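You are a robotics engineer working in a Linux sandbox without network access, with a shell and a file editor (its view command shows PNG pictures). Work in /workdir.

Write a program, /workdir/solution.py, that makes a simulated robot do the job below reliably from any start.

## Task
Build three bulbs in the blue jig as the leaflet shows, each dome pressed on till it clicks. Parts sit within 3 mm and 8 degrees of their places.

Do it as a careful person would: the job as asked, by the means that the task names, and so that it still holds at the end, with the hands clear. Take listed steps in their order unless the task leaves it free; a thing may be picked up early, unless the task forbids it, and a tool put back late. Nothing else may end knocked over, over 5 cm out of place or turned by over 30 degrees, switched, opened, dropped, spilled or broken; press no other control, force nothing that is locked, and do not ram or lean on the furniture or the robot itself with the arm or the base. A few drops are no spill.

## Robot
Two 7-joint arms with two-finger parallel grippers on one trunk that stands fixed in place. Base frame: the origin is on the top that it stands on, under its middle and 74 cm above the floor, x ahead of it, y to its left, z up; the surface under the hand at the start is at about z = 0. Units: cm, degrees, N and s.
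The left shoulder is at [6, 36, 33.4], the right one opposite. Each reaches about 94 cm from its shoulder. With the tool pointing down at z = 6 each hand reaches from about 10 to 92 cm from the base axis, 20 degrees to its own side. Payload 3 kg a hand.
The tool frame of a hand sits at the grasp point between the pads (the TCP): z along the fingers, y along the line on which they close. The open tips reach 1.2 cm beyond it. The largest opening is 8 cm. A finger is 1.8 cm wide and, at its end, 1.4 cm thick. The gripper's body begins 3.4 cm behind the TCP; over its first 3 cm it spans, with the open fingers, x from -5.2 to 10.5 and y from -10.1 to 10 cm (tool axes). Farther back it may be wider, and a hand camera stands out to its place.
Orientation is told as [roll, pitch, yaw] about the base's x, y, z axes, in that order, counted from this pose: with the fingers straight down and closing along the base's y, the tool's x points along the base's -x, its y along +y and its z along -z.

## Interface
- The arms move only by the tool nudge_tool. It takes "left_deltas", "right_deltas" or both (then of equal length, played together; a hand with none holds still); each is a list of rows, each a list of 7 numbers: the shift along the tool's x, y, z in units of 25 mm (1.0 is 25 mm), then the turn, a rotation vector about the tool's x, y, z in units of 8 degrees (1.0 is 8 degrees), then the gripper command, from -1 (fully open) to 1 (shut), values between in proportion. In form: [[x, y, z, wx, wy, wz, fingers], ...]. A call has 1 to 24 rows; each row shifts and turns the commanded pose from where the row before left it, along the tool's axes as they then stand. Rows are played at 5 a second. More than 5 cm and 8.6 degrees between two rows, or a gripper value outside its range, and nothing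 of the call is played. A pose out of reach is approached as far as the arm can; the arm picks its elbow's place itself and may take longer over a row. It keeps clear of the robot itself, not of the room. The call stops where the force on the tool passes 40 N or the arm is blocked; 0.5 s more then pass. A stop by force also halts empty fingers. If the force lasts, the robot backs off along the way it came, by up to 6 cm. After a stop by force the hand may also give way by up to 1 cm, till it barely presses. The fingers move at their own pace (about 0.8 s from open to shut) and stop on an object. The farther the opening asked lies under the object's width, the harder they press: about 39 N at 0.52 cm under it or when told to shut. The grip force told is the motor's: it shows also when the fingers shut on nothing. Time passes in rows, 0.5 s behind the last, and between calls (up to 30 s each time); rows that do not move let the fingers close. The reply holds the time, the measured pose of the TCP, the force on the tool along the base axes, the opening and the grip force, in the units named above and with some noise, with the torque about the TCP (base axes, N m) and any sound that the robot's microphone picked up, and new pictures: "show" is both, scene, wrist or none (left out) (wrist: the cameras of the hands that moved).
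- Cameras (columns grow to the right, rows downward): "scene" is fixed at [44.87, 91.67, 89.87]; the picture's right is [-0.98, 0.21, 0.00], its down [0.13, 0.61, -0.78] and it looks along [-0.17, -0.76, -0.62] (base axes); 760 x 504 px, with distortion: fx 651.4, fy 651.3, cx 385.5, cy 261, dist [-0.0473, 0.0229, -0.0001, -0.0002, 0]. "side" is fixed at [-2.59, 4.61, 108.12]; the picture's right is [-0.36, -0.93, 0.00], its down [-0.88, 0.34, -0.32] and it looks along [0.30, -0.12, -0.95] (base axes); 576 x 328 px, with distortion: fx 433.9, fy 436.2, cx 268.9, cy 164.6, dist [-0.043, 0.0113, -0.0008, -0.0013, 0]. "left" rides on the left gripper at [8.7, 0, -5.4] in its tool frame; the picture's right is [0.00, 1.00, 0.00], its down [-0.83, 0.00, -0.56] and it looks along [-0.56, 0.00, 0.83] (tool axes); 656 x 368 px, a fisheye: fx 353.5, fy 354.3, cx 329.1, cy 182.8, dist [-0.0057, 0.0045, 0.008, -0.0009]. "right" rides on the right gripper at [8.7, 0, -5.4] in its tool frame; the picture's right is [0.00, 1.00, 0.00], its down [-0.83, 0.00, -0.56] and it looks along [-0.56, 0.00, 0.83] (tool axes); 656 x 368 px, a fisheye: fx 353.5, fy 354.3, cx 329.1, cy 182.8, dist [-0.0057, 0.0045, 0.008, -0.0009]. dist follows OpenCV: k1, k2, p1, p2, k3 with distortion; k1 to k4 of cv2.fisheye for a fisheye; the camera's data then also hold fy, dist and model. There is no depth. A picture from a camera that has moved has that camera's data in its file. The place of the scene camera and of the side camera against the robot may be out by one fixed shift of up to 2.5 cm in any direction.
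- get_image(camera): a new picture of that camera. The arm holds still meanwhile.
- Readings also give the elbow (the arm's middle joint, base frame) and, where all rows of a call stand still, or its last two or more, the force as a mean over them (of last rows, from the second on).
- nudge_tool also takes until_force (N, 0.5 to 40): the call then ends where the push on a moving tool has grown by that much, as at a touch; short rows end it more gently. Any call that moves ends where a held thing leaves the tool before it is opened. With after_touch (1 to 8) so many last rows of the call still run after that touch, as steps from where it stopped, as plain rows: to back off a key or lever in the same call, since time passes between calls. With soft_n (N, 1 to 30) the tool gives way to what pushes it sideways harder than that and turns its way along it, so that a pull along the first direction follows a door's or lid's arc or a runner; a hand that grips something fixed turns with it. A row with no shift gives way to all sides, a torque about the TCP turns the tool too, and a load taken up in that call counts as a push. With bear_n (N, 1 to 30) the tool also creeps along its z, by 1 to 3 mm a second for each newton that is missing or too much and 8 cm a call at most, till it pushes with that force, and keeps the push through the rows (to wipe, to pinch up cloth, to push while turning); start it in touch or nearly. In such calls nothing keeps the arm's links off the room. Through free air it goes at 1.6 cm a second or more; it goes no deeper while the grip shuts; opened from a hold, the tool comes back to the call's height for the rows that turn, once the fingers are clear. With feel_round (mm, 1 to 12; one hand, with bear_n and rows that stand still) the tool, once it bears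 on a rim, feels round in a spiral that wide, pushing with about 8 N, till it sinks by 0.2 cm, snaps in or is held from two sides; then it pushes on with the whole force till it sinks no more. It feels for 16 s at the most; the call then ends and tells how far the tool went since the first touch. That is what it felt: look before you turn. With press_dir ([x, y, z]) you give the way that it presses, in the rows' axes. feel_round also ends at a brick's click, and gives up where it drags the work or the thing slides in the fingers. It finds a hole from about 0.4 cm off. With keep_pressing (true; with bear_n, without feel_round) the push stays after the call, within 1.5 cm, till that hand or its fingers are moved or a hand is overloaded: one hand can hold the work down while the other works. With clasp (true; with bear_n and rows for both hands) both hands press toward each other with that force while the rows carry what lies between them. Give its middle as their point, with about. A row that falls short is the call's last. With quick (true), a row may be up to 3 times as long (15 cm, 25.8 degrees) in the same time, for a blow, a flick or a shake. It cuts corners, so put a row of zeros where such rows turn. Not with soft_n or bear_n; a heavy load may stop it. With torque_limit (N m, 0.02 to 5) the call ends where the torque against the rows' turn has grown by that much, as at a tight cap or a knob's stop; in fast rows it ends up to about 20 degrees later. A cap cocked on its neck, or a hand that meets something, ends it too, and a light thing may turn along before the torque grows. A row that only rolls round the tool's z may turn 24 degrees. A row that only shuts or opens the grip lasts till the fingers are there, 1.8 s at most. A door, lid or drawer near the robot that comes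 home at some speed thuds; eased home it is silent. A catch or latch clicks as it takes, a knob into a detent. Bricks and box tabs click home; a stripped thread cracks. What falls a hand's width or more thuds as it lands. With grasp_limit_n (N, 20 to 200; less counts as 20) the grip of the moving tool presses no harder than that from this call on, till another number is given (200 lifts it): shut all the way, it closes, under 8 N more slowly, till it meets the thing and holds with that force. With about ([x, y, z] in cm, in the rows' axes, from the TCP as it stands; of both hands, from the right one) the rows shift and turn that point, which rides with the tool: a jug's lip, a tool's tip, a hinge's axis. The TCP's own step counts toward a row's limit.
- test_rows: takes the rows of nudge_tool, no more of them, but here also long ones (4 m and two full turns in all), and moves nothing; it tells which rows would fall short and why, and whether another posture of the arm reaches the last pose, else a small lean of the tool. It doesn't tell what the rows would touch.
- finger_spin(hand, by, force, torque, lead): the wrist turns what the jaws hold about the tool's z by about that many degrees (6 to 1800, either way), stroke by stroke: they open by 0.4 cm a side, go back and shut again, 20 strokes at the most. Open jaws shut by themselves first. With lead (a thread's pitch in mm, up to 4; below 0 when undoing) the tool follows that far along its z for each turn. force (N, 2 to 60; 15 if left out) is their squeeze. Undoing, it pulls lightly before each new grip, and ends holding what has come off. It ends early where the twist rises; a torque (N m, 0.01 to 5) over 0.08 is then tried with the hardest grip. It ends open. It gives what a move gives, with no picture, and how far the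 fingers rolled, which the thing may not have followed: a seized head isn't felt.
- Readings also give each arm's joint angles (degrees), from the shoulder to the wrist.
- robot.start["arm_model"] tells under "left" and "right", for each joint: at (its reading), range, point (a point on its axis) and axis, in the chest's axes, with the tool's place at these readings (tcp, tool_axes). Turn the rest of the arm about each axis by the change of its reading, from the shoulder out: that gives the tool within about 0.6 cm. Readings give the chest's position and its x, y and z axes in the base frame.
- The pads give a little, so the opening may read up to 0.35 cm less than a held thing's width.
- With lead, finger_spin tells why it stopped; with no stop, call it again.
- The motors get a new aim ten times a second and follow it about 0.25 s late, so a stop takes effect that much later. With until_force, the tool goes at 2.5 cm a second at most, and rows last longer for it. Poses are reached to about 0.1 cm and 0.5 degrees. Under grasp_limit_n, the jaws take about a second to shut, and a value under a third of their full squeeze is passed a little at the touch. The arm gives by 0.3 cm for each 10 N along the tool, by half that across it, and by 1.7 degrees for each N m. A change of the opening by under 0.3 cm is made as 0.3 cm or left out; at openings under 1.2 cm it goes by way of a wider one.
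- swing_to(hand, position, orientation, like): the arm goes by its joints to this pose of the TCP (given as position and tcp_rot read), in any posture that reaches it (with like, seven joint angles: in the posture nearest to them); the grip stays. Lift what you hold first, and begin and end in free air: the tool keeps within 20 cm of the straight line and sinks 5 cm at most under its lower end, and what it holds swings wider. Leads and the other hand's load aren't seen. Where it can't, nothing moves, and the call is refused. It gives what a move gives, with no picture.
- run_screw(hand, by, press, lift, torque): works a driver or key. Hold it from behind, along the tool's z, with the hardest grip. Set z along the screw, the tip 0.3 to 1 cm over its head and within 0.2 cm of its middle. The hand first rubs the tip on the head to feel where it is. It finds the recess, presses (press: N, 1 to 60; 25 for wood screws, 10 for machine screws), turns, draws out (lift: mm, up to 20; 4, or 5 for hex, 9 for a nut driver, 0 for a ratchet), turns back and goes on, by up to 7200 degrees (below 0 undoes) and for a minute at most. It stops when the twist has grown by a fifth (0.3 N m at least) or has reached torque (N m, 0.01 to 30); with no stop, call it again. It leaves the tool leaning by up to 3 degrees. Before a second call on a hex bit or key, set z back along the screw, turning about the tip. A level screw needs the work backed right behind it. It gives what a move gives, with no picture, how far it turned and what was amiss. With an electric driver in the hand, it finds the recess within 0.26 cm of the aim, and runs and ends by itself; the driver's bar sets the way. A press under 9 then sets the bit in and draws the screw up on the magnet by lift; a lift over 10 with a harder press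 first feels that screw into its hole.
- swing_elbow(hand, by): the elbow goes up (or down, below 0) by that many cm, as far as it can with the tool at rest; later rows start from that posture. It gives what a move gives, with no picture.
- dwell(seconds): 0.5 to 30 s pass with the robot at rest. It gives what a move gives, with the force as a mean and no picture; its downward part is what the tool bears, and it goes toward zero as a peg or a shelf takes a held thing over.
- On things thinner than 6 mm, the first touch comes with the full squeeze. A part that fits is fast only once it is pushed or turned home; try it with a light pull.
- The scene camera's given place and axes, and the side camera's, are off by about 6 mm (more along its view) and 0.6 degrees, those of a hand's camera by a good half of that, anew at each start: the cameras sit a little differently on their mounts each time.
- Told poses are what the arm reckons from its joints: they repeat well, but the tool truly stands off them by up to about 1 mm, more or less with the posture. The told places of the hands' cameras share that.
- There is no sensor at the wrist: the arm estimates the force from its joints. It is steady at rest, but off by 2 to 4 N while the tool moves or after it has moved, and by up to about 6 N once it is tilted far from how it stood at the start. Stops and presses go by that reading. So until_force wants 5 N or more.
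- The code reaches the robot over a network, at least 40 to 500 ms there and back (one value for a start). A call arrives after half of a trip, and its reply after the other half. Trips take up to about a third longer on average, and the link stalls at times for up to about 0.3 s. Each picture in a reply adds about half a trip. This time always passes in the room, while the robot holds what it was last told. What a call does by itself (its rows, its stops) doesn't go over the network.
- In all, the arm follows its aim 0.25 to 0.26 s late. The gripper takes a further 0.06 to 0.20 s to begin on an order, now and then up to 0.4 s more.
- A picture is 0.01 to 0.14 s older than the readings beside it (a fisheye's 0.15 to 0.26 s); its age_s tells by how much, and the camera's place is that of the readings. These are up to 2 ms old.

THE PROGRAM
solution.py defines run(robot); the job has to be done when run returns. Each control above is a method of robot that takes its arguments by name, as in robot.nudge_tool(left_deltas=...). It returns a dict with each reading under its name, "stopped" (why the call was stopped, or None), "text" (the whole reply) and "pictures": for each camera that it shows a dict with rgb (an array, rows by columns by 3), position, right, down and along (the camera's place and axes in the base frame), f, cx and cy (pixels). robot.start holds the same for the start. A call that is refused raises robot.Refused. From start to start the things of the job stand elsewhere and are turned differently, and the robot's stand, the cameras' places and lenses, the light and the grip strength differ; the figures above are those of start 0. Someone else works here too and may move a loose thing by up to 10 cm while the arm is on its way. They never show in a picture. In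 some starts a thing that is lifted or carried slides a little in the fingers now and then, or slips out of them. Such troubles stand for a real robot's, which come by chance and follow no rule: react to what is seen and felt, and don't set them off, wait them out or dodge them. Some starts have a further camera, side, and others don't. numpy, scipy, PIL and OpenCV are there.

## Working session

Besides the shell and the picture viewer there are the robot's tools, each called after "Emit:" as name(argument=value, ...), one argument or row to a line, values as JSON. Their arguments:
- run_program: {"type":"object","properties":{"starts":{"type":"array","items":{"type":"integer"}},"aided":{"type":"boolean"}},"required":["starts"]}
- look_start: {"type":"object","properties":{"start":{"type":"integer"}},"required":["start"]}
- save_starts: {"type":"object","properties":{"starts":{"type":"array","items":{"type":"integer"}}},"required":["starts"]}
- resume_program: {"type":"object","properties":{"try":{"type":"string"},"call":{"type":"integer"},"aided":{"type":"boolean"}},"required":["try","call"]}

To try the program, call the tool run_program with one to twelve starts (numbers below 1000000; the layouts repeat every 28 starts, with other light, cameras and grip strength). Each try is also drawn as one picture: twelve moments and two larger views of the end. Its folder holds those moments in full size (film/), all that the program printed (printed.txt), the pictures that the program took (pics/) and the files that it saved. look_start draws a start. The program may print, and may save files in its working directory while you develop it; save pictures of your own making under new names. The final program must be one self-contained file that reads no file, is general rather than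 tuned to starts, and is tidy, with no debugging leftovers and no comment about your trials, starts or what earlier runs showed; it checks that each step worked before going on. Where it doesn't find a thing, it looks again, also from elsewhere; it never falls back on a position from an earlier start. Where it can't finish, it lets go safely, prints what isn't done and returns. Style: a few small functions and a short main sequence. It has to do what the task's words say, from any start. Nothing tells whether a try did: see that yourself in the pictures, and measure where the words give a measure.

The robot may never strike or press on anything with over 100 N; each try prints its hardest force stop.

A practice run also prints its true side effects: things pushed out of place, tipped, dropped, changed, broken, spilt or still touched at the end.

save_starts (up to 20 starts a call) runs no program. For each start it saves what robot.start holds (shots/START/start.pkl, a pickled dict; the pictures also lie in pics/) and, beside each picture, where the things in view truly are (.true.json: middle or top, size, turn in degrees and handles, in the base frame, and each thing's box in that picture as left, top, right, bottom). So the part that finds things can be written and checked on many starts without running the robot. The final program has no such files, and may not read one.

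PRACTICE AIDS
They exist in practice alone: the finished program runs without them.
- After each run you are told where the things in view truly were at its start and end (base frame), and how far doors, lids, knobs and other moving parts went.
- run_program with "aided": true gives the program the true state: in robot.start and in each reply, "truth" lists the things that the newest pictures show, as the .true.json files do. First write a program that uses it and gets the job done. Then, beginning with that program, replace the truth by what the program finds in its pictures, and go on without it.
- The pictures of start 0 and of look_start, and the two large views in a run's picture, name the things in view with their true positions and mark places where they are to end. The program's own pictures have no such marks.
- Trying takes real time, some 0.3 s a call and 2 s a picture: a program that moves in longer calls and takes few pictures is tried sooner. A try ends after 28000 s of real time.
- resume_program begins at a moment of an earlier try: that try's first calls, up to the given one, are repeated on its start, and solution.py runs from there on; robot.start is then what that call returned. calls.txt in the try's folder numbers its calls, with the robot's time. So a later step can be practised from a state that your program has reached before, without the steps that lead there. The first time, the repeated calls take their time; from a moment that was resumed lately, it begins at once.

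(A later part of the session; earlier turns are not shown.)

```bash
cd /workdir; cat src/40_arm.py src/60_find.py
```

```text
# ---------------------------------------------------------------- moving an arm

LOOSE_HEIGHT = 7.4      # no loose part stands higher
TRAVEL_MARGIN = 1.5
PARKED = np.array([-80, -10, 0, 105, 0, 65, 0.0])       # folded away, high and to the arm's own side


class Stuck(Exception):
    """A step can't be done as it was planned."""


class Impasse(Exception):
    """The job can't go on."""


class Refusal(Stuck):
    """The robot has refused a call, and nothing has moved."""


def hide_fingers(view, tool, opening):
    for section in ([(-0.25, 1.4), (1.6, 1.4), (-0.25, -1.0), (1.9, -0.5)],
                    [(0, -0.5), (1.8, -0.3), (2.9, -2.0), (2.9, -3.4), (0.6, -3.4)]):
        corners = np.array([(x, opening / 2 + y, z) for y, z in section for x in (-1.15, 1.15)])
        for side in (1, -1):
            view.hide(apply(tool, corners * [1, side, 1]))


class Arm:
    def __init__(self, robot, reading, name):
        self.robot, self.reading, self.name = robot, reading, name
        self.chain = Chain(reading['arm_model'][name], self.told('chest position'))
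        self.base = self.chain.shoulder * [1, 1, 0]
        self.side = np.sign(self.base[1])
        self.keep_out = [drum(pose(self.base * [1, side, 1] - back * X), 10.45, (-5, height))   # for the hands
                         for side in (1, -1) for back, height in ((0, 18), (2.5, 14))]
        self.camera = inv(self.tool) @ View(reading['pictures'][name]).told
        self.mount = np.eye(4)              # how the camera really sits against its told place
        self.calibrated = False
        self.sent, self.opening = self.tool, 8.0        # what was last commanded
        self.held = None                    # the part between the fingers, its pose in the tool's frame
        self.other = None
        self.sounds = []
        self.trail = []                     # postures that the arm has come by
        self.failed = []                    # postures that it didn't get to
        self.refused = []                   # pairs of postures between which it wouldn't swing
        self.chance = np.random.default_rng(0)

    def told(self, key):
        return np.array(self.reading[key], float)

    @property
    def tool(self):
        angles = self.told(self.name + '_tcp_rot')
        return pose(self.told(self.name + '_position'), Rotation.from_euler('xyz', angles, True).as_matrix() @ DOWN)

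    @property
    def joints(self):
        return self.told(self.name + '_joint angles')

    @property
    def width(self):
        return float(self.reading[self.name + '_width'])

    @property
    def holds(self):
        return self.held is not None and self.width > 0.5

    def heard(self, sound):
        return any(sound in heard for heard in self.sounds)

    def call(self, control, **arguments):
        try:
            reply = getattr(self.robot, control)(**arguments)
        except self.robot.Refused as refusal:
            raise Refusal(f'{control} was refused: {refusal}') from None
        self.reading.update(reply)
        self.sounds += [str(reply['heard'])] if reply.get('heard') else []
        return reply

    def nudge(self, steps, **options):
        grip = float(np.clip(1 - self.opening / 4, -1, 1))
        rows = [[float(v) for v in np.r_[step[:3] / 2.5, step[3:] / 8]] + [grip] for step in steps]
        return self.call('nudge_tool', **{self.name + '_deltas': rows}, **options)

    def move(self, T, stride=1.5, within=0.25, **options):
        """Goes to T in a straight line. With until_force, it tells whether it has touched something."""
        distance, angle = gap(self.sent, T)
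        n = int(np.clip(np.ceil(max(distance / stride, angle / 5)), 1, 24))
        way = [between(self.sent, T, i / n) for i in range(n + 1)]
        steps = [inv(a) @ b for a, b in zip(way, way[1:])]
        reply = self.nudge([np.r_[step[:3, 3], rotvec(step[:3, :3])] for step in steps], **options)
        touched = bool(reply['stopped']) and 'until_force' in options
        short = reply['stopped'] or any('out of reach' in key for key in reply) or gap(self.tool, T)[0] > 1.2
        self.sent = self.tool if short else T
        if self.held and not self.holds:
            raise Stuck(f'the {self.held.kind.name} has slipped out of the fingers')
        if not touched and (reply['stopped'] or gap(self.sent, T)[0] > within):
            raise Stuck(f"the {self.name} hand didn't get to its place")
        return touched

    def grip(self, opening, force=25):
        self.opening = opening
        if self.nudge([np.zeros(6)], grasp_limit_n=force)['stopped']:
            self.sent = self.tool

    def look(self):
        self.call('dwell', seconds=0.5)
        view = View(self.call('get_image', camera=self.name)['pictures'][self.name])
        view.T = view.told @ self.mount
        return view

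    def hide_robot(self, view):
        hide_fingers(view, self.tool, self.width)
        view.hide_balls(np.vstack([self.chain.balls(self.joints)[0, :15], self.other.balls(self.other.joints)]))
        for base in (self.base, self.other.base):
            view.hide(base + np.vstack([circle(7, 0), circle(5.5, 14), grid([-14, -2], [-9.5, 9.5], [0, 2])]))
        view.hide(np.vstack([circle(5, 0), circle(5, 5)]))
        view.hide(grid([-12, 7.6], [-3, 3], [8, 11]))

    @property
    def load(self):
        return carried(self.held.T, self.held.kind.balls) if self.held else np.zeros((0, 4))

    def balls(self, q):
        hand = carried(self.chain.tool(q)[0], PALM[PALM[:, 3] > 1])
        return np.vstack([self.chain.balls(q)[0], hand, balls_of(self.chain.tool(q)[:, :3, 3], 5)])

    def leeway(self, q, hand, solids, other):
        """The room that each posture has to spare against the robot, and with its links against the solids."""
        links = self.chain.balls(q)
        fore = np.concatenate([links[:, LINK_BALLS[:, 0] >= 4], carried(self.chain.tool(q), hand)], 1)
        bulky = fore[:, fore[0, :, 3] > 1]
        return np.min([clearance(links[:, 7:], solids) - 2, lowest(links[:, 7:]) - 1, clearance(fore, self.keep_out),
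                       apart(bulky, links[:, LINK_BALLS[:, 0] <= 1]) - 3,
                       apart(np.concatenate([links[:, 5:13], bulky], 1), self.other.balls(other)[None]) - 4.5], 0)

    def posture(self, poses, hand, solids, least=0):
        """The easiest posture at the first of the poses from which the tool can pass through all, and its cost."""
        q = self.chain.postures(poses[-1], 6)
        cost = np.abs(q[:, [2, 4]]).sum(1) / 150 + np.abs(q - self.joints).max(1) / 200
        for failed in self.failed:
            cost += 6 * (np.abs(q - failed)[:, :6].max(1) < 30)
        order = np.argsort(cost + np.maximum(14 - self.chain.slack(q), 0) / 4)
        for batch in filter(len, (order[:6], order[6:60:2])):
            at, slack, leeway = q[batch], 99.0, 99.0
            for T in poses[::-1]:
                at, there = self.chain.follow(at, T)
                slack = np.minimum(slack, self.chain.slack(at) * there)
                leeway = np.minimum(leeway, self.leeway(at, hand, solids, PARKED))
            total = cost[batch] + np.maximum(14 - slack, 0) / 4 + np.maximum(2 - leeway, 0)
            total[(slack < 2.5) | (leeway < least)] = np.inf
            if np.isfinite(total.min()):
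                return at[total.argmin()], total.min()
        return None, np.inf

    def room(self, q, solids, ends, extra):
        """The room to spare in each posture on the way.

        Away from the ends, the hand keeps above all loose parts and up to extra farther from all things."""
        tools, hand = self.chain.tool(q), hand_balls(self.width)
        balls = carried(tools, np.vstack([hand, self.load]))
        away = cdist(tools[:, :2, 3], ends[:, :2]).min(1) - 7
        gaps = np.minimum(clearance(balls, solids), lowest(balls) - LOOSE_HEIGHT * (away > 0))
        return np.minimum(gaps - TRAVEL_MARGIN - np.clip(away / 6, 0, extra),
                          self.leeway(q, hand, solids, self.other.joints) + 0.7)

    def can_swing(self, a, b, *setting):
        """Whether the tool keeps near enough to the straight line from a to b, and the way is clear.

        The way may be as tight as its ends; from a very tight end, it has to lead straight into the free."""
        if any(np.abs(np.r_[a, b] - pair).max() < 10 for pair in self.refused):
            return False
        q = np.linspace(a, b, int(np.abs(b - a).max() / 1.5) + 3)
        way = self.chain.tool(q)[:, :3, 3]
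        chord = np.linspace(way[0], way[-1], 30)
        if cdist(way, chord).min(1).max() > 16 or way[:, 2].min() < min(way[0, 2], way[-1, 2]) - 3.5:
            return False
        room = self.room(q, *setting)
        gained = np.minimum(np.maximum.accumulate(room), np.maximum.accumulate(room[::-1])[::-1])
        return (room + 0.1 > np.maximum(min(room[0], room[-1], 0), np.minimum(gained, -0.8))).all()

    def waypoints(self, ends):
        """Postures by way of which the arm might get from the one end to the other."""
        tools = self.chain.tool(ends)
        raised = [self.chain.follow(ends, pose(shift) @ tools, lever, 6)[0] for shift, lever in (
            (4 * Z, 25), (9 * Z, 25), (9 * Z, 2), (17 * Z, 10), (30 * Z, 5), ([10, 0, 10], 10), ([-10, 0, 10], 10),
            ([8, 20 * self.side, 14], 5), ([5, -20 * self.side, 14], 5))]
        hubs = [[q1, -25, 0, 125, 0, 80, q7] for q1 in range(-90, 91, 45) for q7 in (-100, 20)]
        middles = ends.mean(0) + grid([0], [-25, 0], [0], [-25, -50], [0], [0, 30], [0])
        return self.chain.limited(np.vstack([*raised, hubs, middles, *self.trail[-10:]]))

    def short_way(self, ends, setting):
        """The shortest chain of clear swings by the waypoints, or None."""
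        nodes = self.waypoints(ends)
        nodes = np.vstack([ends, nodes[self.room(nodes, *setting) > -0.1]])
        places = self.chain.tool(nodes)[:, :3, 3]
        cost, clear = 1 + cdist(nodes, nodes, 'chebyshev') / 90 + cdist(places, places) / 25, set()
        for _ in range(300):
            before = dijkstra(cost, indices=1, return_predecessors=True)[1]
            path = [0]
            while path[-1] not in (1, -9999):
                path.append(before[path[-1]])
            if path[-1] != 1:
                break
            for i, j in set(zip(path, path[1:])) - clear:
                if not self.can_swing(nodes[i], nodes[j], *setting):
                    cost[i, j] = cost[j, i] = 0
                    break
                clear.add((i, j))
            else:
                return list(nodes[path[1:]])
        return None

    def grow(self, tree, target, setting):
        """Carries the nearest of the tree's ways on toward the target while it is clear. Whether it gets there."""
        way = tree[cdist([way[-1] for way in tree], [target]).argmin()]
        q = np.linspace(way[-1], target, int(np.abs(target - way[-1]).max() / 1.5) + 3)
        room = np.minimum(self.room(q, *setting), 0)
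        steps = np.cumprod(room + 0.03 > np.maximum.accumulate(room)).sum()
        if steps > 2:
            tree.append(way + list(q[steps - 1:0:-12][::-1]))
        return steps == len(q)

    def winding_way(self, ends, setting):
        """A chain of clear swings, or None: from each end, ways grow at random till two of them meet."""
        trees = [[[end]] for end in ends]
        for i in range(400):
            near, far = trees[i % 2], trees[1 - i % 2]
            target = near[self.chance.integers(len(near))][-1] + self.chance.normal(0, 40, 7)
            self.grow(near, self.chain.limited(target), setting)
            if self.grow(far, near[-1][-1], setting):
                return self.straightened(trees[0][-1] + trees[1][-1][::-1], setting)
        return None

    def straightened(self, way, setting):
        for i in range(len(way) - 1, 0, -1):
            if self.can_swing(way[0], way[i], *setting):
                rest = self.straightened(way[i:], setting) if way[i + 1:] else []
                return None if rest is None else [way[i]] + rest
        return None

    def route(self, goal, solids):
        """Postures that lead to the goal by clear swings."""
        ends = np.array([self.joints, goal])
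        for extra in (3, 0):
            setting = solids, self.chain.tool(ends)[:, :3, 3], extra
            way = self.short_way(ends, setting) or min(
                filter(None, (self.winding_way(ends, setting) for _ in range(3))), key=len, default=None)
            if way:
                return way
        self.failed.append(goal)
        raise Stuck('there is no clear way')

    def swing(self, q, T, depth=0):
        """A swing that is refused is made in two halves, as the robot won't turn its wrist over at once with a load."""
        angles = Rotation.from_matrix(T[:3, :3] @ DOWN).as_euler('xyz', True)
        start = self.joints
        try:
            reply = self.call('swing_to', hand=self.name, position=T[:3, 3].tolist(), orientation=angles.tolist(),
                              like=q.tolist())
        except Refusal:
            middle = (q + start) / 2
            if depth > 4 or np.abs(q - middle).max() < 6:
                raise
            self.swing(middle, self.chain.tool(middle)[0], depth + 1)
            return self.swing(q, T, depth + 1)
        self.trail.append(start)
        arrived = not reply['stopped'] and gap(self.tool, T)[0] < 0.5
        self.sent = T if arrived else self.tool
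        if not arrived or self.held and not self.holds:
            raise Stuck(f"the {self.name} arm was stopped on its way")

    def travel(self, q, solids, T=None):
        """Swings to the posture q, which has the tool at T.

        Where a swing is refused or ends in another posture than planned, it finds a new way from there."""
        for _ in range(8):
            *way, _ = self.route(q, solids)
            try:
                for posture in way:
                    self.swing(posture, self.chain.tool(posture)[0])
                    if np.abs(self.joints - posture).max() > 7:
                        break
                else:
                    posture = q
                    return self.swing(q, self.chain.tool(q)[0] if T is None else T)
            except Refusal:
                if np.abs(self.joints - q).max() < 15:
                    break
            self.refused.append(np.r_[self.joints, posture])
        self.failed.append(q)
        raise Stuck(f'the {self.name} arm finds no way')

    @property
    def parked(self):
        return bool(np.abs(self.joints - PARKED).max() < 10)

    def park(self, solids):
        if not self.parked:
            self.travel(PARKED, solids)

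    def viewpoint(self, point, distance, solids, dislike):
        """The handiest posture and tool pose from which the camera looks at the point, and their cost."""
        outward = yaw_of(point - self.base)
        level_lean = np.degrees(np.arcsin(-self.camera[0, 2]))
        options = []
        for swivel, tilt, bearing in grid(range(-150, 181, 30), [0, 12, 24, 34], range(0, 360, 60)):
            if tilt or not bearing:
                R = turn(turn(Z, outward + swivel + bearing) @ Y, tilt) @ pointing(outward + swivel, level_lean)
                options.append((dislike(swivel, tilt, R), pose(point - R @ apply(self.camera, distance * Z), R)))
        best, hand = (8.0, None, None), hand_balls(self.width)
        for extra, T in sorted(options, key=lambda option: option[0]):
            if extra > best[0] - 0.7:
                break
            if clearance(carried(T, hand), solids + [level(LOOSE_HEIGHT)]) > TRAVEL_MARGIN + 0.3:
                q, cost = self.posture([T], hand, solids)
                if cost + extra < best[0] and self.sees(q, T, point):
                    best = cost + extra, q, T
        return best

    def sees(self, q, T, point):
        """Whether no part of the robot stands in the line of sight."""
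        sight = balls_of(np.linspace(apply(T, self.camera[:3, 3]), point, 12)[1:], 1.0)[None]
        others = np.vstack([self.chain.balls(q)[0, :13], self.other.balls(PARKED)])
        bases = [drum(pose(arm.base), 6.5, (0, 15)) for arm in (self, self.other)]
        return min(apart(sight, others[None])[0], clearance(sight, bases + MAST)[0]) > 0
# ---------------------------------------------------------------- finding things

MAP_X, MAP_Y = np.arange(-10, 80, 0.5), np.arange(-120, 110, 0.5)


def ramp(image, low, high):
    return np.clip((image - low) / (high - low), 0, 1).astype(np.float32)


def whiteness(view):
    return ramp(view.grey, 105, 135) * ramp(np.abs(view.blue), 0.08, 0.05)


def mosaic(views, feature, z):
    """A map of the feature on the level z, NaN where no picture shows it."""
    cells = grid(MAP_X, MAP_Y, [z]).reshape(len(MAP_X), len(MAP_Y), 3)
    total, weight = 0.0, 0.0
    for view in views:
        pixels = view.project(cells)
        steep = view.shows(pixels) * (np.maximum(unit(view.eye - cells)[..., 2] - 0.45, 0)) ** 2
        total, weight = total + steep * sample(feature(view), pixels), weight + steep
    return np.where(weight > 0, total / np.maximum(weight, 1e-9), np.nan)


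def find_oblong(inside, around, half, yaws, allowed=True, open_back=False):
    """The pose of the oblong that best has the one map within it and the other round it, and its score up to 1."""
    n = int(2 * np.hypot(*half)) + 6
    cells = grid(*[np.arange(-n, n + 1) / 2] * 2, [0]).reshape(2 * n + 1, -1, 3)
    best = -np.inf, None
    for yaw in yaws:
        local = cells @ turn(Z, yaw)
        out = (np.abs(local[..., :2]) - half).max(-1)
        kernels = ramp(out, 0.25, -0.25), ramp(out, -0.25, 0.25) * (out < 2) * (not open_back or local[..., 1] < 0)
        score = allowed * sum(cv2.filter2D(np.nan_to_num(values, nan=0.3).astype(np.float32), -1, kernel / kernel.sum())
                              for values, kernel in zip((inside, around), kernels)) - 1
        i, j = np.unravel_index(score.argmax(), score.shape)
        if score[i, j] > best[0]:
            best = score[i, j], pose([MAP_X[i], MAP_Y[j], 0], turn(Z, yaw))
    return best[::-1]


def stood(rest, kind, point, yaw, floor):
    """The pose of a part that rests on the floor with its middle over the point."""
    T = pose([0, 0, floor], turn(Z, yaw)) @ rest
    return shifted(T, (point - apply(T, kind.middle)) * [1, 1, 0])


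def on_sight(view, pixel, rest, kind, floor):
    """Where the middle of a resting part is when it is seen at the pixel, and the height of what it rests on."""
    height = apply(rest, kind.middle)[2]
    z = floor(view.on_level(pixel, height + 0.3))
    return view.on_level(pixel, height + z), z


def guess_white_parts(view, pixel, floor):
    """The likeliest pose near the pixel for each way in which a white part can rest, the best first."""
    patch, pixels, to_patch = view.patch(view.grey, view.on_level(pixel, 2.0), 17, 8)
    slopes = np.stack([cv2.Sobel(patch, cv2.CV_32F, *order) / 8 for order in ((1, 0), (0, 1))], -1)
    strength = ramp(np.linalg.norm(slopes, axis=-1), 2, 10)
    agreement = [ramp(unit(slopes) @ direction[:2], 0.8, 0.95) * strength for direction in circle(1, 0, 16)]
    agreement = np.stack([np.where(view.shows(pixels), cv2.dilate(a, np.ones((3, 3))), 0.35) for a in agreement])
    n = len(patch)
    shifts = grid(*[range(-24, 25, 2)] * 2).astype(int)
    guesses = []
    for kind in (BODY, PLATE, DOME):
        for rest, yaws in kind.rests:
            point, z = on_sight(view, pixel, rest, kind, floor)
            tries = []
            for yaw in yaws:
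                T = stood(rest, kind, point, yaw, z)
                edges = kind.edges(apply(inv(T), view.eye))[::2]
                spots, beside = (to_patch(apply(T, edges[:, 0] + d * edges[:, 1])) for d in (0, 0.05))
                x, y = np.clip(spots.round().astype(int)[:, None] + shifts, 0, n - 1).T
                scores = agreement[np.round(yaw_of((beside - spots).T) / 22.5).astype(int) % 16, y, x].mean(1)
                tries.append((scores.max(), yaw, pixels[tuple(n // 2 + shifts[scores.argmax(), ::-1])]))
            score, yaw, where = max(tries, key=lambda t: t[0])
            point, z = on_sight(view, where, rest, kind, floor)
            guesses.append((score, kind, stood(rest, kind, point, yaw, z)))
    return sorted(guesses, key=lambda guess: -guess[0])


def fit_white_part(view, kind, T, lift=0.05, tilt=0.01):
    """The part as it fits the picture near T, or None."""
    upright = tilt_of(T) < 20
    spread = [1, 1, lift, tilt, tilt, 0.01] if upright else [1, 1, max(lift, 0.1), max(tilt, 1), max(tilt, 1), 15]
    far = view.scale(T[:3, 3]) * 0.45
    T, match, shown = fit_pose(view, kind.edges, T, spread, (max(far, 3), max(far / 2, 2.5), 2), pivot=kind.middle[2])
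    part = Part(kind, T, match * min(shown + 0.2, 1), np.linalg.norm(T[:3, 3] - view.eye))
    return part if shown > 0.5 and match > 0.5 else None


def find_white_parts(view, allowed, floor):
    """Explains the white in the picture by parts, the largest patch first."""
    left = whiteness(view) * allowed
    scale = view.f[0] / view.eye[2]
    parts = []
    for _ in range(20):
        density = cv2.blur(left, (int(2 * scale),) * 2)
        if density.max() < 0.06:
            break
        pixel = np.array(cv2.minMaxLoc(density)[3], float)
        guesses = guess_white_parts(view, pixel, floor)
        fits = [fit_white_part(view, kind, T) for score, kind, T in guesses if score > max(0.4, guesses[0][0] - 0.2)]
        fits = [p for p in fits if p and looks_right(view, p)
                and all(np.linalg.norm(p.middle - other.middle) > 3.5 for other in parts)]
        if fits:
            parts.append(max(fits, key=lambda p: p.match))
            outline = cv2.convexHull(view.project(parts[-1].hull).round().astype(np.int32))
            cv2.fillConvexPoly(left, outline, 0)
            cv2.polylines(left, [outline], True, 0, int(0.8 * scale))
        cv2.circle(left, pixel.astype(int), int((1 if fits else 2) * scale), 0, -1)
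    return parts


def looks_right(view, part):
    """A dome is white all over, a plate has a dark knob, and a body has a dark cap and is darker inside than out."""
    def grey(radius, z, share=50, side=slice(None)):
        return np.percentile(sample(view.grey, view.project(apply(part.T, circle(radius, z, 24)[side]))), share)

    if part.kind is DOME:
        return min(grey(0.4, 1.15), grey(1.3, 1.15), grey(2, 1.15)) > 105
    if part.kind is PLATE:
        return grey(2.2, 0.15) > max(105, 1.2 * grey(0.3, 1.0))
    if part.upright:
        return grey(2.77, 6.8) > 1.05 * grey(1.8, 6.8)
    if part.on_head:
        near = circle(1, 0, 24) @ apply(inv(part.T), view.eye) > 0
        return part.match > 0.65 and grey(1.7, 3.4, 50, near) > max(100, 1.14 * grey(1.1, 2.0, 30, near))
    return part.match > 0.65 and min(grey(0.8, 3, 20), grey(1.3, 4, 20), grey(1.8, 5, 50)) > 95


def pocket_turn(view, T):
    """How far the pocket in a body at T is turned from its x axis, or None: its walls show as straight lines."""
    yaws, across, score = np.arange(-90, 90, 1.0), np.linspace(-0.3, 0.3, 13), 0
    for quarter, (out, half) in enumerate([(0.95, 0.55), (0.6, 0.9)] * 2):
        wall = grid(out + across, np.linspace(-half, half, 17), [3.65]).reshape(len(across), -1, 3)
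        points = np.einsum('yij,anj->yani', turn(Z, yaws + 90 * quarter), wall)
        profile = sample(np.log(view.grey), view.project(apply(T, points))).mean(2)
        score = score + half * (np.abs(np.diff(profile)) ** 1.5).sum(1)
    score = ndimage.gaussian_filter1d(score, 2, mode='wrap')
    best = yaws[score.argmax()]
    return best if score[np.abs(wrap(yaws - best, 180)) > 25].max() < 0.75 * score.max() else None


def match_driver(view, poses, reach, fineness):
    """Draws the driver at each pose and slides it over the picture: the best score, pose and pixel of its middle."""
    point = apply(poses[0], DRIVER.middle)
    colours = np.dstack([ramp(view.green, 0, 0.14), ramp(view.yellow, 0.02, 0.24)])
    patch, pixels, to_patch = view.patch(colours, point, 4.4 + 2 * reach, fineness)
    shown = view.shows(pixels).astype(np.float32)
    patch *= shown[..., None]
    rim = int(reach * fineness)
    n = len(patch) - 2 * rim
    blur = 0.9 * fineness / view.scale(point) + 0.3
    best = 0.0, None, None
    for T in poses:
        drawing = np.zeros((3 * n, 3 * n, 2), np.float32)
        for corners, colour in driver_blocks(apply(inv(T), view.eye)):
            outline = cv2.convexHull(np.round((3 * (to_patch(apply(T, corners)) - rim) + 1) * 16).astype(np.int32))
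            cv2.fillConvexPoly(drawing, outline, colour, shift=4)
        drawing = cv2.GaussianBlur(cv2.resize(drawing, (n, n), interpolation=cv2.INTER_AREA), (0, 0), blur)
        near = cv2.dilate(ramp(drawing.max(2), 0.05, 0.1), np.ones((int(fineness) | 1,) * 2))
        size = (cv2.matchTemplate(shown, (drawing ** 2).sum(2), cv2.TM_CCORR)
                * cv2.matchTemplate((patch ** 2).sum(2), near, cv2.TM_CCORR))
        scores = cv2.matchTemplate(patch, drawing, cv2.TM_CCORR) / np.sqrt(np.maximum(size, 1))
        scores = cv2.resize(scores, None, fx=5, fy=5, interpolation=cv2.INTER_CUBIC)
        _, score, _, spot = cv2.minMaxLoc(scores)
        if score > best[0]:
            shift = ((np.array(spot) - 2) / 5 - rim) * view.scale(point) / fineness
            best = score, T, view.project(apply(T, DRIVER.middle)) + shift
    return best


def fit_driver(view, T, turns=range(-12, 13, 3)):
    """The driver as it fits the picture near T, on the same level."""
    for yaws in (turns, (-2, -1, 0, 1, 2)):
        centre = pose(apply(T, DRIVER.middle))
        poses = [centre @ pose(rotation=turn(Z, yaw)) @ inv(centre) @ T for yaw in yaws]
        match, T, pixel = match_driver(view, poses, 0.6, min(2 * view.scale(centre[:3, 3]), 22))
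        if T is None:
            return None
        T = shifted(T, view.on_level(pixel, centre[2, 3]) - centre[:3, 3])
    return Part(DRIVER, T, match, np.linalg.norm(T[:3, 3] - view.eye))


def find_drivers(view, allowed, floor):
    """Explains the green and yellow in the picture by drivers."""
    yellow = ramp(view.yellow, 0.08, 0.16) * ramp(view.red, 0.2, 0.14)
    left = np.maximum(ramp(view.green, 0.025, 0.06), yellow) * allowed
    scale = view.f[0] / view.eye[2]
    parts = []
    for _ in range(8):
        density = cv2.GaussianBlur(left, (0, 0), 0.6 * scale)
        if density.max() < 0.05:
            break
        pixel = np.array(cv2.minMaxLoc(density)[3], float)
        fits = []
        for rest, yaws in DRIVER.rests:
            point, z = on_sight(view, pixel, rest, DRIVER, floor)
            match, T, where = match_driver(view, [stood(rest, DRIVER, point, yaw, z) for yaw in yaws], 1.3, 9)
            if T is not None:
                point, z = on_sight(view, where, rest, DRIVER, floor)
                fits.append((match, stood(rest, DRIVER, point, yaw_of((T @ inv(rest))[:3, 0]), z)))
        fits = [fit_driver(view, T) for match, T in fits if match > max(fit[0] for fit in fits) - 0.06]
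        part = max(filter(None, fits), key=lambda p: p.match, default=None)
        if part and part.match > 0.8 and all(np.linalg.norm(part.middle - other.middle) > 1 for other in parts):
            parts.append(part)
            outline = cv2.convexHull(view.project(part.hull).round().astype(np.int32))
            cv2.fillConvexPoly(left, outline, 0)
            cv2.polylines(left, [outline], True, 0, int(0.6 * scale))
        cv2.circle(left, pixel.astype(int), int(scale), 0, -1)
    return parts


def fit_tray(views, T):
    x, match, _ = fit_edges([(view, view.grey, tray_edges) for view in views],
                            lambda x: [inv(view.T) @ T @ twist(x) for view in views],
                            [1, 1, 0.01, 0.01, 0.01, 2], (8, 5, 3))
    return T @ twist(x * (match > 0.3))


def jig_sights(view):
    return [(view, 400 * view.blue, jig_outline), (view, view.rgb[..., 2], jig_rings)]


def fit_jig(view, T, spread, reaches):
    to_camera = inv(view.T) @ T
    x, match, shown = fit_edges(jig_sights(view), lambda x: [to_camera @ twist(x)] * 2, spread, reaches)
    return T @ twist(x), match * (shown > 0.15)


def fit_mount(views, jig):
    """How the camera really sits against its told place and where the jig is, from pictures of it."""
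    for view in views:
        view.T = view.told
        seen, _ = fit_jig(view, jig, [1, 1, 0.4, 0.5, 0.5, 2], (16, 10, 6, 4, 3, 2))
        view.T = jig @ inv(seen) @ view.told
    offsets = [inv(view.T) @ jig for view in views]

    def places(x):
        return [inv(view.told @ twist(x[:6])) @ jig @ twist(x[6:]) for view in views]

    spread = np.array([0.4] * 3 + [0.4] * 3 + [1, 1, 0.05, 0.05, 0.05, 2])
    corners = grid([-10, 10], [-3, 3], [1.5])
    start = least_squares(lambda x: np.r_[np.ravel([apply(a, corners) - apply(b, corners) for a, b in zip(
        places(x), offsets)]) / 0.1, x / spread], np.zeros(12)).x
    x, match, _ = fit_edges([sight for view in views for sight in jig_sights(view)],
                            lambda x: np.repeat(places(start + x), 2, 0), spread, (4, 3, 2))
    x += start
    return twist(x[:6]), jig @ twist(x[6:]), match
```

```bash
cd /workdir; cat src/70_plan.py; cat dev/log.py
```

```text
# ---------------------------------------------------------------- planning how a part is carried

class Grasp:
    """A way to hold a part: the tool's pose in the part's frame."""

    def __init__(self, kind, tool, play, width=None):
        self.kind, self.tool = kind, tool
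        self.width = width or (kind.width if kind is not DRIVER else np.abs(tool[:2, 1]) @ [1.6, 0.9])
        self.opening = min(self.width + play, 8.0)
        self.load = carried(inv(tool), kind.balls)
        self.by_edges = kind is DRIVER and self.width > 1.2


class Plan:
    """An arm, a part and a grasp, the part's goal (in a socket or on the top) and the postures above both ends."""

    def __init__(self, cost, arm, part, grasp, goal, socket, pick, place):
        self.cost, self.arm, self.part, self.grasp = cost, arm, part, grasp
        self.goal, self.socket, self.pick, self.place = goal, socket, pick, place
        self.over = above_goal(goal @ grasp.tool, part.kind, goal, grasp.load)


class Stroke:
    """An arm that draws a part along with shut fingers: its posture, the tool's pose on the part, and the shift."""

    def __init__(self, cost, arm, part, posture, start, shift):
        self.cost, self.arm, self.part = cost, arm, part
        self.posture, self.start, self.shift = posture, start, shift


def grasps(bench, part, step, leans, play=2.1, over=0.2):
    """The grasps whose fingers close level and point downward, with their tips at least that far over the floor."""
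    for angle, lean in grid(range(0, 360, step), leans):
        R, grip = pointing(angle, lean), part.kind.grip - abs(lean) / 60 * (part.kind is DRIVER)
        tcp = -0.6 * (part.kind.width < 2) * R[:, 2] * [1, 1, 0] + (grip + np.abs(R[2]) @ [0.9, 0, 1.2]) * Z
        T = part.T @ pose(tcp, R)
        if abs(T[2, 1]) < 0.2 and T[2, 2] < -0.45:
            short = bench.floor(part.middle) + over - lowest(carried(T, finger_balls(0)))
            yield Grasp(part.kind, inv(part.T) @ shifted(T, max(short, 0) * Z), play)


def cap_grasps(bench, body, play):
    """The grasps that take a body by its cap when it lies or stands on its head."""
    tips = bench.floor(body.middle) + (4.4 if body.on_head else 0.2)
    for angle, lean in grid([0, 180], [45, -45, 55] if body.on_head else [0, 20, -20]):
        T = pose(apply(body.T, 1.6 * Z), pointing(yaw_of(body.T[:3, 1]) + 90 + angle, lean))
        yield Grasp(BODY, inv(body.T) @ above(T, (finger_balls(0), tips)), play, 2.4)


def shifting_grasps(bench, part):
    step, leans = 15, [0, 18, -18, 25, -25, 32, -32, 40, -40, 45, 50, 55, 60]
    if not part.upright:
        step, leans = 90, [25, 33, 40, 50, 60, -25, -33, -40, tilt_of(part.T), -tilt_of(part.T)]
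    ways = [(2.1, 0.2)] if bench.margin == ROOMY else [(2.1, 0.2), (0.9, 0.2)] + [(0.9, 0.4)] * (not part.upright)
    found = [grasp for way in ways for grasp in grasps(bench, part, step, leans, *way)]
    if part.kind is BODY and not part.upright:
        found += cap_grasps(bench, part, ways[-1][0] + 0.5)
    return found


def above(T, *needs):
    """T raised till each of the sets of balls, given in the tool's frame, is over its height."""
    return shifted(T, max(height - lowest(carried(T, balls)) for balls, height in needs) * Z)


def above_part(T):
    return above(T, (hand_balls(8), LOOSE_HEIGHT + TRAVEL_MARGIN))


def above_goal(T, kind, goal, load):
    under = goal[2, 3] + (0 if goal[2, 3] < 1 else 4.0 if kind is DRIVER else 1.9 if kind is BODY else 1.1)
    return above(T, (hand_balls(8), max(goal[2, 3] + kind.height + 1.0, LOOSE_HEIGHT)), (load, under + 1.7))


def room_on_way(T, top, hand, solids, load=np.zeros((0, 4))):
    """The least gap to the solids on the way straight up from T to top."""
    way = np.array([between(T, top, share) for share in np.linspace(0, 1, 5)])
    over_top = lowest(carried(T, hand[:len(PALM)])) - 0.1
    return min(clearance(carried(way, np.vstack([hand, load])), solids, 2.0).min(),
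               over_top if over_top > TIGHT else -np.inf)


def visit(arm, T, top, hand, solids, margin, load=np.zeros((0, 4))):
    """The posture at top from which the tool can go straight down to T, and its cost."""
    room = room_on_way(T, top, hand, solids, load)
    if room < margin or clearance(carried(T, hand), arm.keep_out) < min(margin, 0):
        return None, np.inf
    q, cost = arm.posture([top, T], hand, solids, min(margin, 0))
    return q, cost + 1.5 * max(1.5 - room, 0) + (180 - tilt_of(T)) / 24


def pick_posture(arm, bench, part, grasp):
    T = part.T @ grasp.tool
    return visit(arm, T, above_part(T), hand_balls(grasp.opening), bench.solids([part]), bench.margin)


def place_posture(arm, bench, part, grasp, goal, socket):
    T = goal @ grasp.tool
    solids = bench.solids([part] + ([] if socket is None else bench.bulbs[socket]))
    load = grasp.load[carried(T, grasp.load)[:, 2] > (0 if socket is None else 5.5)]
    top, hand = above_goal(T, part.kind, goal, grasp.load), hand_balls(min(grasp.width + 1.4, 8))
    return visit(arm, T, top, hand, solids, max(bench.margin, TIGHT), load)


def unhandiness(arm, T):
    """A quick guess at what the arm's posture costs with the tool at T."""
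    out = T[:3, 3] - arm.base
    return (abs(wrap(yaw_of(-T[:3, 0]) - yaw_of(out))) / 120 + abs(np.hypot(*out[:2]) - 52) / 25
            + (180 - tilt_of(T)) / 24)


def risk(arm, part, grasp):
    """The cost of taking a driver askew or a body by its cap, and of a grasp like one that has failed."""
    missed = sum(other is arm and gap(T, part.T @ grasp.tool)[1] < 20 for other, T in part.missed)
    askew = (part.kind is DRIVER) * (abs(grasp.tool[0, 1]) + 3 * abs(grasp.tool[0, 1] * grasp.tool[1, 1]))
    return askew + 3 * (grasp.width < part.kind.width / 2) + (4 * missed if missed < 2 else np.inf)


def best_plan(bench, part, options, enough=4, later=lambda goal: 0):
    """The cheapest of the first few options (arm, grasp, goal, socket, extra cost) that can be carried out."""
    def guess(option):
        arm, grasp, goal, _, extra = option
        return extra + unhandiness(arm, part.T @ grasp.tool) + unhandiness(arm, goal @ grasp.tool)

    picks, places, plans = {}, {}, []
    for arm, grasp, goal, socket, extra in sorted((option for option in options if option[-1] < np.inf), key=guess):
        if (arm, grasp) not in picks:
            picks[arm, grasp] = pick_posture(arm, bench, part, grasp)
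        pick, pick_cost = picks[arm, grasp]
        if pick is None:
            continue
        key = arm, tuple((goal @ grasp.tool).round(2).flat)
        if key not in places:
            places[key] = place_posture(arm, bench, part, grasp, goal, socket)
        place, place_cost = places[key]
        if place is not None and later(goal) < np.inf:
            cost = pick_cost + place_cost + extra + later(goal) + np.abs(pick - place)[2:6].max() / 100
            plans.append(Plan(cost, arm, part, grasp, goal, socket, pick, place))
            if sum(max(3 / max(plan.cost, 3), 0.15) for plan in plans) >= enough:
                break
    return min(plans, key=lambda plan: plan.cost, default=None)


def fitting_grasps(bench, part):
    """Sets of grasps for putting the part in: the plain ones first, then those for a socket near an arm's base."""
    leans = [10, -10, 18, -18, 25, -25, 32, -32]
    ways = [(180, [0]), (180, leans), (90, [0] + leans)] if part.kind is DRIVER else [(15, [0, 18, -18]), (15, leans)]
    return [list(grasps(bench, part, *way)) for way in ways if part.upright]


def plan_fitting(arms, bench, part, sockets, enough=4):
    """A plan that takes the part straight to one of the sockets."""
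    def suits(holds, socket):
        goal = bench.seat(part.kind, socket)
        return any(place_posture(arm, bench, part, grasp, goal, socket)[0] is not None for grasp, arm in holds)

    turns = [0] if part.kind is DRIVER else [0, 180] if part.kind is BODY else range(0, 360, 30)
    sets = [list(product(found, [arm for arm in arms if arm.calibrated])) for found in fitting_grasps(bench, part)]
    options = []
    for socket in sockets:
        goals = [bench.seat(part.kind, socket) @ pose(rotation=turn(Z, angle)) for angle in turns]
        for grasp, arm in next((holds for holds in sets if suits(holds, socket)), []):
            cost = risk(arm, part, grasp)
            options += [(arm, grasp, goal, socket, cost) for goal in goals]
    return best_plan(bench, part, options, enough)


def free_spots(arms, bench, part, count=10):
    """Places on the bare top with room round them, each with its cost."""
    spots = bench.jig[:3, 3] + grid(np.arange(-17, 18, 2), np.arange(-50, 51, 2), [0])
    solids = bench.solids([part]) + [drum(pose(arm.base), 14, (0, 20)) for arm in arms]
    solids.append(box(bench.jig, (-14, 14), (-5, 5), (0, 11)))
    room = clearance(np.stack([balls_of(spots + z * Z, 0) for z in (1, 6)], 1), solids, 10.0)
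    off_reach = np.min([np.abs(np.linalg.norm(spots - arm.base, axis=1) - 52) for arm in arms], 0)
    cost = (10 - room) / 2 + off_reach / 20 + np.linalg.norm(spots - part.middle, axis=1) / 40
    cost[room < 4.5] = np.inf
    for _ in range(count):
        best = cost.argmin()
        if np.isfinite(cost[best]):
            yield spots[best], cost[best]
        cost[np.linalg.norm(spots - spots[best], axis=1) < 7] = np.inf


def plan_shifting(arms, bench, part, rest=np.eye(4), enough=4):
    """A plan that sets the part down, upright or at rest as given, on a free spot from which it can go on."""
    holds = []
    for arm in arms:
        ranked = sorted(((arm, grasp, risk(arm, part, grasp)) for grasp in shifting_grasps(bench, part)),
                        key=lambda hold: hold[2] + unhandiness(arm, part.T @ hold[1].tool))
        holds += islice((hold for hold in ranked if pick_posture(arm, bench, part, hold[1])[0] is not None), 10)
    without, costs = bench.but(margin=ROOMY, parts=[other for other in bench.parts if other is not part]), {}

    def later(goal):
        there = Part(part.kind, goal)
        key = tuple((goal[:3, 3] if there.upright and part.kind is not DRIVER else goal).round(1).flat)
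        if key not in costs:
            plan = (plan_fitting_later(arms, without, there) if there.upright
                    else plan_shifting(arms, without, there, enough=0))
            costs[key] = plan.cost if plan else np.inf
        return costs[key]

    goals = [(stood(rest, part.kind, spot, angle, 0), cost)
             for spot, cost in free_spots(arms, bench, part) for angle in range(0, 360, 30)]
    return best_plan(bench, part, [(arm, grasp, goal, None, cost + more) for arm, grasp, cost in holds
                                   for goal, more in goals], enough, later)


def plan_freeing(arms, bench, part):
    """A plan that stands the part on a free spot, or else lays it where there is room to stand it up."""
    if part.on_head:
        for _ in range(12):     # being round, it may be thought of as turned any way
            part.T = part.T @ pose(rotation=turn(Z, 30))
            plan = plan_shifting(arms, bench, part, lying(Y, 90, 5.0, 2.85), 1)
            if plan:
                return plan
        return None
    plan = plan_shifting(arms, bench, part)
    if plan or part.upright:
        return plan
    return plan_shifting(arms, bench, part, shifted(part.T, -bench.floor(part.middle) * Z), 1)


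def touching(point, R):
    """The tool's pose with the lowest edge of the shut fingers at the point."""
    return pose(point - R @ [0.9 * np.clip(-R[2, 0] * 10, -1, 1), 0, 1.2], R)


def plan_dragging(arms, bench, part):
    """A stroke that draws the part out of a place that is too tight for a grasp."""
    if part.kind.width > 2 and (part.upright or part.on_head):
        return None
    solids, hand, balls = bench.solids([part]), hand_balls(0), carried(part.T, part.kind.balls)
    tops = balls[:, 2] + balls[:, 3]
    crown = np.r_[balls[tops > tops.max() - 0.1, :2].mean(0), tops.max()]
    starts = [touching(crown, pointing(*angles)) for angles in grid(range(0, 360, 15), [0, 20, -20, 35, -35, 50])]
    shifts = circle(5, 0, 12)
    room = clearance(balls_of(part.middle * [1, 1, 0] + 7 * Z + shifts, 0)[:, None], solids + arms[0].keep_out, 20.0)
    for shift in shifts[np.argsort(-room)[:5]]:
        if clearance(np.vstack([balls + [*(share * shift[:2]), 0.2, 0] for share in (0.3, 0.6, 1)]), solids) > 0:
            visits = [(*visit(arm, T, above_part(T), hand, solids, TIGHT), arm, T) for T in starts for arm in arms
                      if room_on_way(T, shifted(T, shift), hand, solids) > TIGHT]
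            strokes = [Stroke(cost, arm, part, q, T, shift) for q, cost, arm, T in visits if q is not None]
            if strokes:
                return min(strokes, key=lambda stroke: stroke.cost)
    return None


def plan_fitting_later(arms, bench, part):
    """How the part could be fitted when its turn comes, with the bodies standing in the jig."""
    stage = KINDS.index(part.kind)
    later = bench.but(parts=[other for other in bench.parts if KINDS.index(other.kind) > stage],
                      bulbs=[bulb or [Part(BODY, bench.seat(BODY, i))] for i, bulb in enumerate(bench.bulbs)])
    return plan_fitting(arms, later, part, [i for i, bulb in enumerate(bench.bulbs) if len(bulb) <= stage], 0)


def in_the_way(bench, parts, places):
    """The other parts that stand near these parts or places, the nearest first."""
    wanted = np.array([part.middle for part in parts] + places)
    away = {other: np.linalg.norm(wanted - other.middle, axis=1).min()
            for other in bench.parts if other not in parts and not other.moved}
    return [other for other in sorted(away, key=away.get) if away[other] < 14]


def plans_for(arms, bench, kind):
    """What might be done next to get a part of this kind into the jig, the most fitting first."""
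    def freeing(parts):
        benches = [bench.but(margin=margin) for margin in (ROOMY, TIGHT, GRAZING)]
        return (plan_freeing(arms, narrow, part) for narrow in benches for part in parts)

    yield from (plan_dragging(arms, bench, part) for part in bench.parts if len(part.missed) > 3)
    for part in bench.parts if kind is BODY else []:        # what the bodies would box in is taken away beforehand
        near = (np.abs(apply(inv(bench.jig), part.middle)[:2]) < [PITCH + 18, 18]).all()
        if part.kind is not BODY and near and not plan_fitting_later(arms, bench, part):
            yield from freeing([part])
            yield from freeing(in_the_way(bench, [part], []))
            yield plan_dragging(arms, bench, part)
    sockets = bench.open_sockets(kind)
    parts = sorted(bench.loose(kind), key=lambda part: np.linalg.norm(part.middle - bench.jig[:3, 3]))
    yield from (plan_fitting(arms, bench, part, sockets) for part in parts)
    yield from freeing(parts + in_the_way(bench, parts, [bench.seat(BODY, i)[:3, 3] for i in sockets]))
    yield from (plan_dragging(arms, bench, part) for part in parts)


def choose_plan(arms, bench, kind):
    return next(filter(None, plans_for(arms, bench, kind)), None)


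# ======== dev logging
import pickle, time, traceback, builtins
np.set_printoptions(precision=2, suppress=True, linewidth=220)
LIMIT = 2000
_LOG = open('log.txt', 'w'); _ST = {'clock': 0, 'truth': None, 'n': 0, 'calls': 0, 'tag': []}; _T0 = time.time()
def log(*a): builtins.print('%4d %6.1f' % (_ST['calls'], _ST['clock']), '  ' * len(_ST['tag']), *a, file=_LOG, flush=True)
def fmt(a):
    if isinstance(a, Part): return '<%s %s yaw%.0f tilt%.1f m%.2f d%.0f>' % (a.kind.name, a.T[:3, 3], yaw_of(a.T[:3, 0]), tilt_of(a.T), a.match, a.distance)
    if isinstance(a, Kind): return a.name
    if isinstance(a, Stroke): return '<stroke %s %s %s %s>' % (a.arm.name, fmt(a.part), fmt(a.start), a.shift)
    if isinstance(a, Arm): return a.name
    if isinstance(a, Plan): return '<plan %s %s cost%.1f sock%s goal%s g%s>' % (a.arm.name, fmt(a.part), a.cost, a.socket, a.goal[:3, 3], rotvec(a.grasp.tool[:3, :3] @ DOWN).round())
    if isinstance(a, np.ndarray) and a.shape == (4, 4): return 'T%s%s' % (a[:3, 3], rotvec(a[:3, :3] if a[2, 2] > 0 else a[:3, :3] @ DOWN).round(1))
    if isinstance(a, (View, Bench)) or callable(a): return ''
    if isinstance(a, (list, tuple)): return '' if a and isinstance(a[0], (Arm, View)) else '[' + ' '.join(fmt(x) for x in a) + ']'
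    if isinstance(a, float): return '%.2f' % a
    return str(a)
def _wrap(name, enter):
    f = globals().get(name)
    if f is None: return
    def g(*a, **k):
        if enter: log(name, *[fmt(x) for x in a])
        _ST['tag'].append(name); t = time.process_time()
        try: r = f(*a, **k)
        except Stuck as e: log('STUCK', e); raise
        finally: _ST['tag'].pop()
        if r is not None or not enter: log('=' if enter else name + ' =', fmt(r), '(%.1fs)' % (time.process_time() - t) if time.process_time() - t > 3 else '')
        return r
    globals()[name] = g
for _n in 'find_jig calibrate search inspect pick set_down insert check recover put_aside drag'.split(): _wrap(_n, True)
for _n in 'fit_mount pocket_turn press'.split(): _wrap(_n, False)
_call = Arm.call
_TR = open('trace.txt', 'w'); _CALLS = open('calls.pkl', 'wb')
def _c(self, control, **a):
    q0 = self.joints
    if _ST['clock'] > LIMIT: raise SystemExit
    try: r = _call(self, control, **a)
    except Stuck as e:
        log('REFUSED', control, self.name, 'from', fmt(self.tool), q0, 'to', np.array(a.get('position')), np.array(a.get('like')), 'other', self.other.joints, 'w', self.width); raise
    _ST['calls'] += 1; _ST['clock'] = r.get('clock', _ST['clock'])
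    pickle.dump((control, a, {k: v for k, v in r.items() if k not in ('pictures', 'text')}), _CALLS); _CALLS.flush()
    rows = a.get(self.name + '_deltas')
    what = ('n%d g%.2f ' % (len(rows), 4 - 4 * rows[0][6]) + ' '.join('%s=%s' % (k[:5], v) for k, v in a.items() if 'deltas' not in k)) if rows else ('off%.0f' % np.abs(self.joints - a['like']).max() if 'like' in a else '')
    builtins.print('%4d %6.1f' % (_ST['calls'], _ST['clock']), '/'.join(_ST['tag'][-1:]), self.name[0], control[:5], what, fmt(self.tool), 'w%.2f' % self.width, 'F', self.told(self.name + '_ft_force').round(0), self.joints.round() if 'like' in a else '', str(r.get('stopped') or '')[:18], r.get('heard') or '', file=_TR, flush=True)
    if r.get('stopped') or r.get('heard'): log('!', str(r.get('stopped'))[11:17], str(r.get('stopped'))[30:70].replace('the force on the tool changed', 'F'), r.get('heard') or '', self.tool[:3, 3], 'w', self.width, 'foot %.2f' % (self.tool @ self.held.T)[2, 3] if self.held else '')
    if control == 'get_image':
        _ST['n'] += 1; tr = r.get('truth'); tr = tr['things'] if isinstance(tr, dict) else tr
        pickle.dump(dict(pic=r['pictures'][self.name], p=self.tool[:3, 3], R=self.tool[:3, :3], arm=self.name, w=self.width, truth=tr, q=self.joints, qo=self.other.joints,
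                         mount=self.mount, tag='/'.join(_ST['tag']), held=self.held and (self.held.kind.name, self.held.T)), open('v%03d.pkl' % _ST['n'], 'wb'))
        _ST['truth'] = tr
        log('pic', _ST['n'], self.name[0], fmt(self.tool))
    return r
Arm.call = _c
_run = run
def run(robot):
    try: _run(robot)
    except Exception: log(traceback.format_exc()); raise
    finally: log('real', time.time() - _T0, 'cpu', time.process_time())
_route = Arm.route
def _r2(self, goal, solids):
    try: return _route(self, goal, solids)
    except Stuck: log('NO ROUTE', self.name, self.joints, goal, self.chain.tool(np.array([self.joints, goal]))[:, :3, 3].ravel()); raise
Arm.route = _r2

def _true(kind, near):
    ts = [t for t in _ST['truth'] or [] if t['name'].endswith(kind.name)]
    t = min(ts, key=lambda t: np.linalg.norm(np.array(t['centre']) - near), default=None)
    return t
def _err(part, T):
    c = apply(T, part.kind.height / 2 * Z); t = _true(part.kind, c)
    if t is None: return np.full(3, np.nan), ''
    return c - t['centre'], 'tilt %.1f/%s yaw %.0f/%s' % (tilt_of(T), t.get('tilt'), yaw_of(T[:3, 0]), t.get('yaw'))
_refit = refit
def refit(view, bench, part):
    old = part.T; r = _refit(view, bench, part); e, n = _err(part, part.T)
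    log('REFIT', part.kind.name, r, 'moved', part.T[:3, 3] - old[:3, 3], 'err', e, n); return r
_mh = measure_held
def measure_held(arm, view, **k):
    old = arm.held.T; _mh(arm, view, **k); e, n = _err(arm.held, arm.tool @ arm.held.T); e0, _ = _err(arm.held, arm.tool @ old); _ST['he'] = e; _ST['R'] = arm.tool[:3, :3]
    log('HELD0' if k else 'HELD', arm.held.kind.name, 'm%.2f w%.2f' % (arm.held.match, arm.width), 'prior err', e0 @ _ST['R'], 'err', e @ _ST['R'], n)
_ms = measure_seat
def measure_seat(view, bench, socket, kind):
    r = _ms(view, bench, socket, kind); est = bench.seat(BODY, socket)[:3, 3] + r + 3.4 * Z
    t = _true(BODY, est) if bench.bulbs[socket] else None
    tc = np.array(t['centre']) if t else np.array([round(bench.jig[0, 3] - .2) + .2, round(bench.jig[1, 3]) - (socket - 1) * PITCH, 4.6])
    log('SEAT shift', r, 'err', (est - tc) @ _ST['R'], 'REL', (est - tc - _ST['he']) @ _ST['R']); return r
def _dump(name, arms, bench):
    P = lambda p: (p.kind.name, p.T, p.match, p.distance)
    pickle.dump(dict(jig=bench.jig,tray=bench.tray,fixed=bench.fixed,screens=bench.screens,seen=bench.seen,parts=[P(p) for p in bench.parts],bulbs=[[P(p) for p in b] for b in bench.bulbs],mounts=[a.mount for a in arms],failed=[a.failed for a in arms]),open(name,'wb'))
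_cp = choose_plan
def choose_plan(arms, bench, kind):
    _dump('last.pkl', arms, bench); t = time.process_time(); r = _cp(arms, bench, kind)
    if time.process_time() - t > 15: log('NOTE plan%.0fs' % (time.process_time() - t))
    return r
_fa = fit_all
def fit_all(arms, bench, kind):
    if kind is BODY:
        _dump('bench.pkl', arms, bench)
    log('=====', kind.name, [len(bench.loose(k)) for k in KINDS]); _fa(arms, bench, kind)
```

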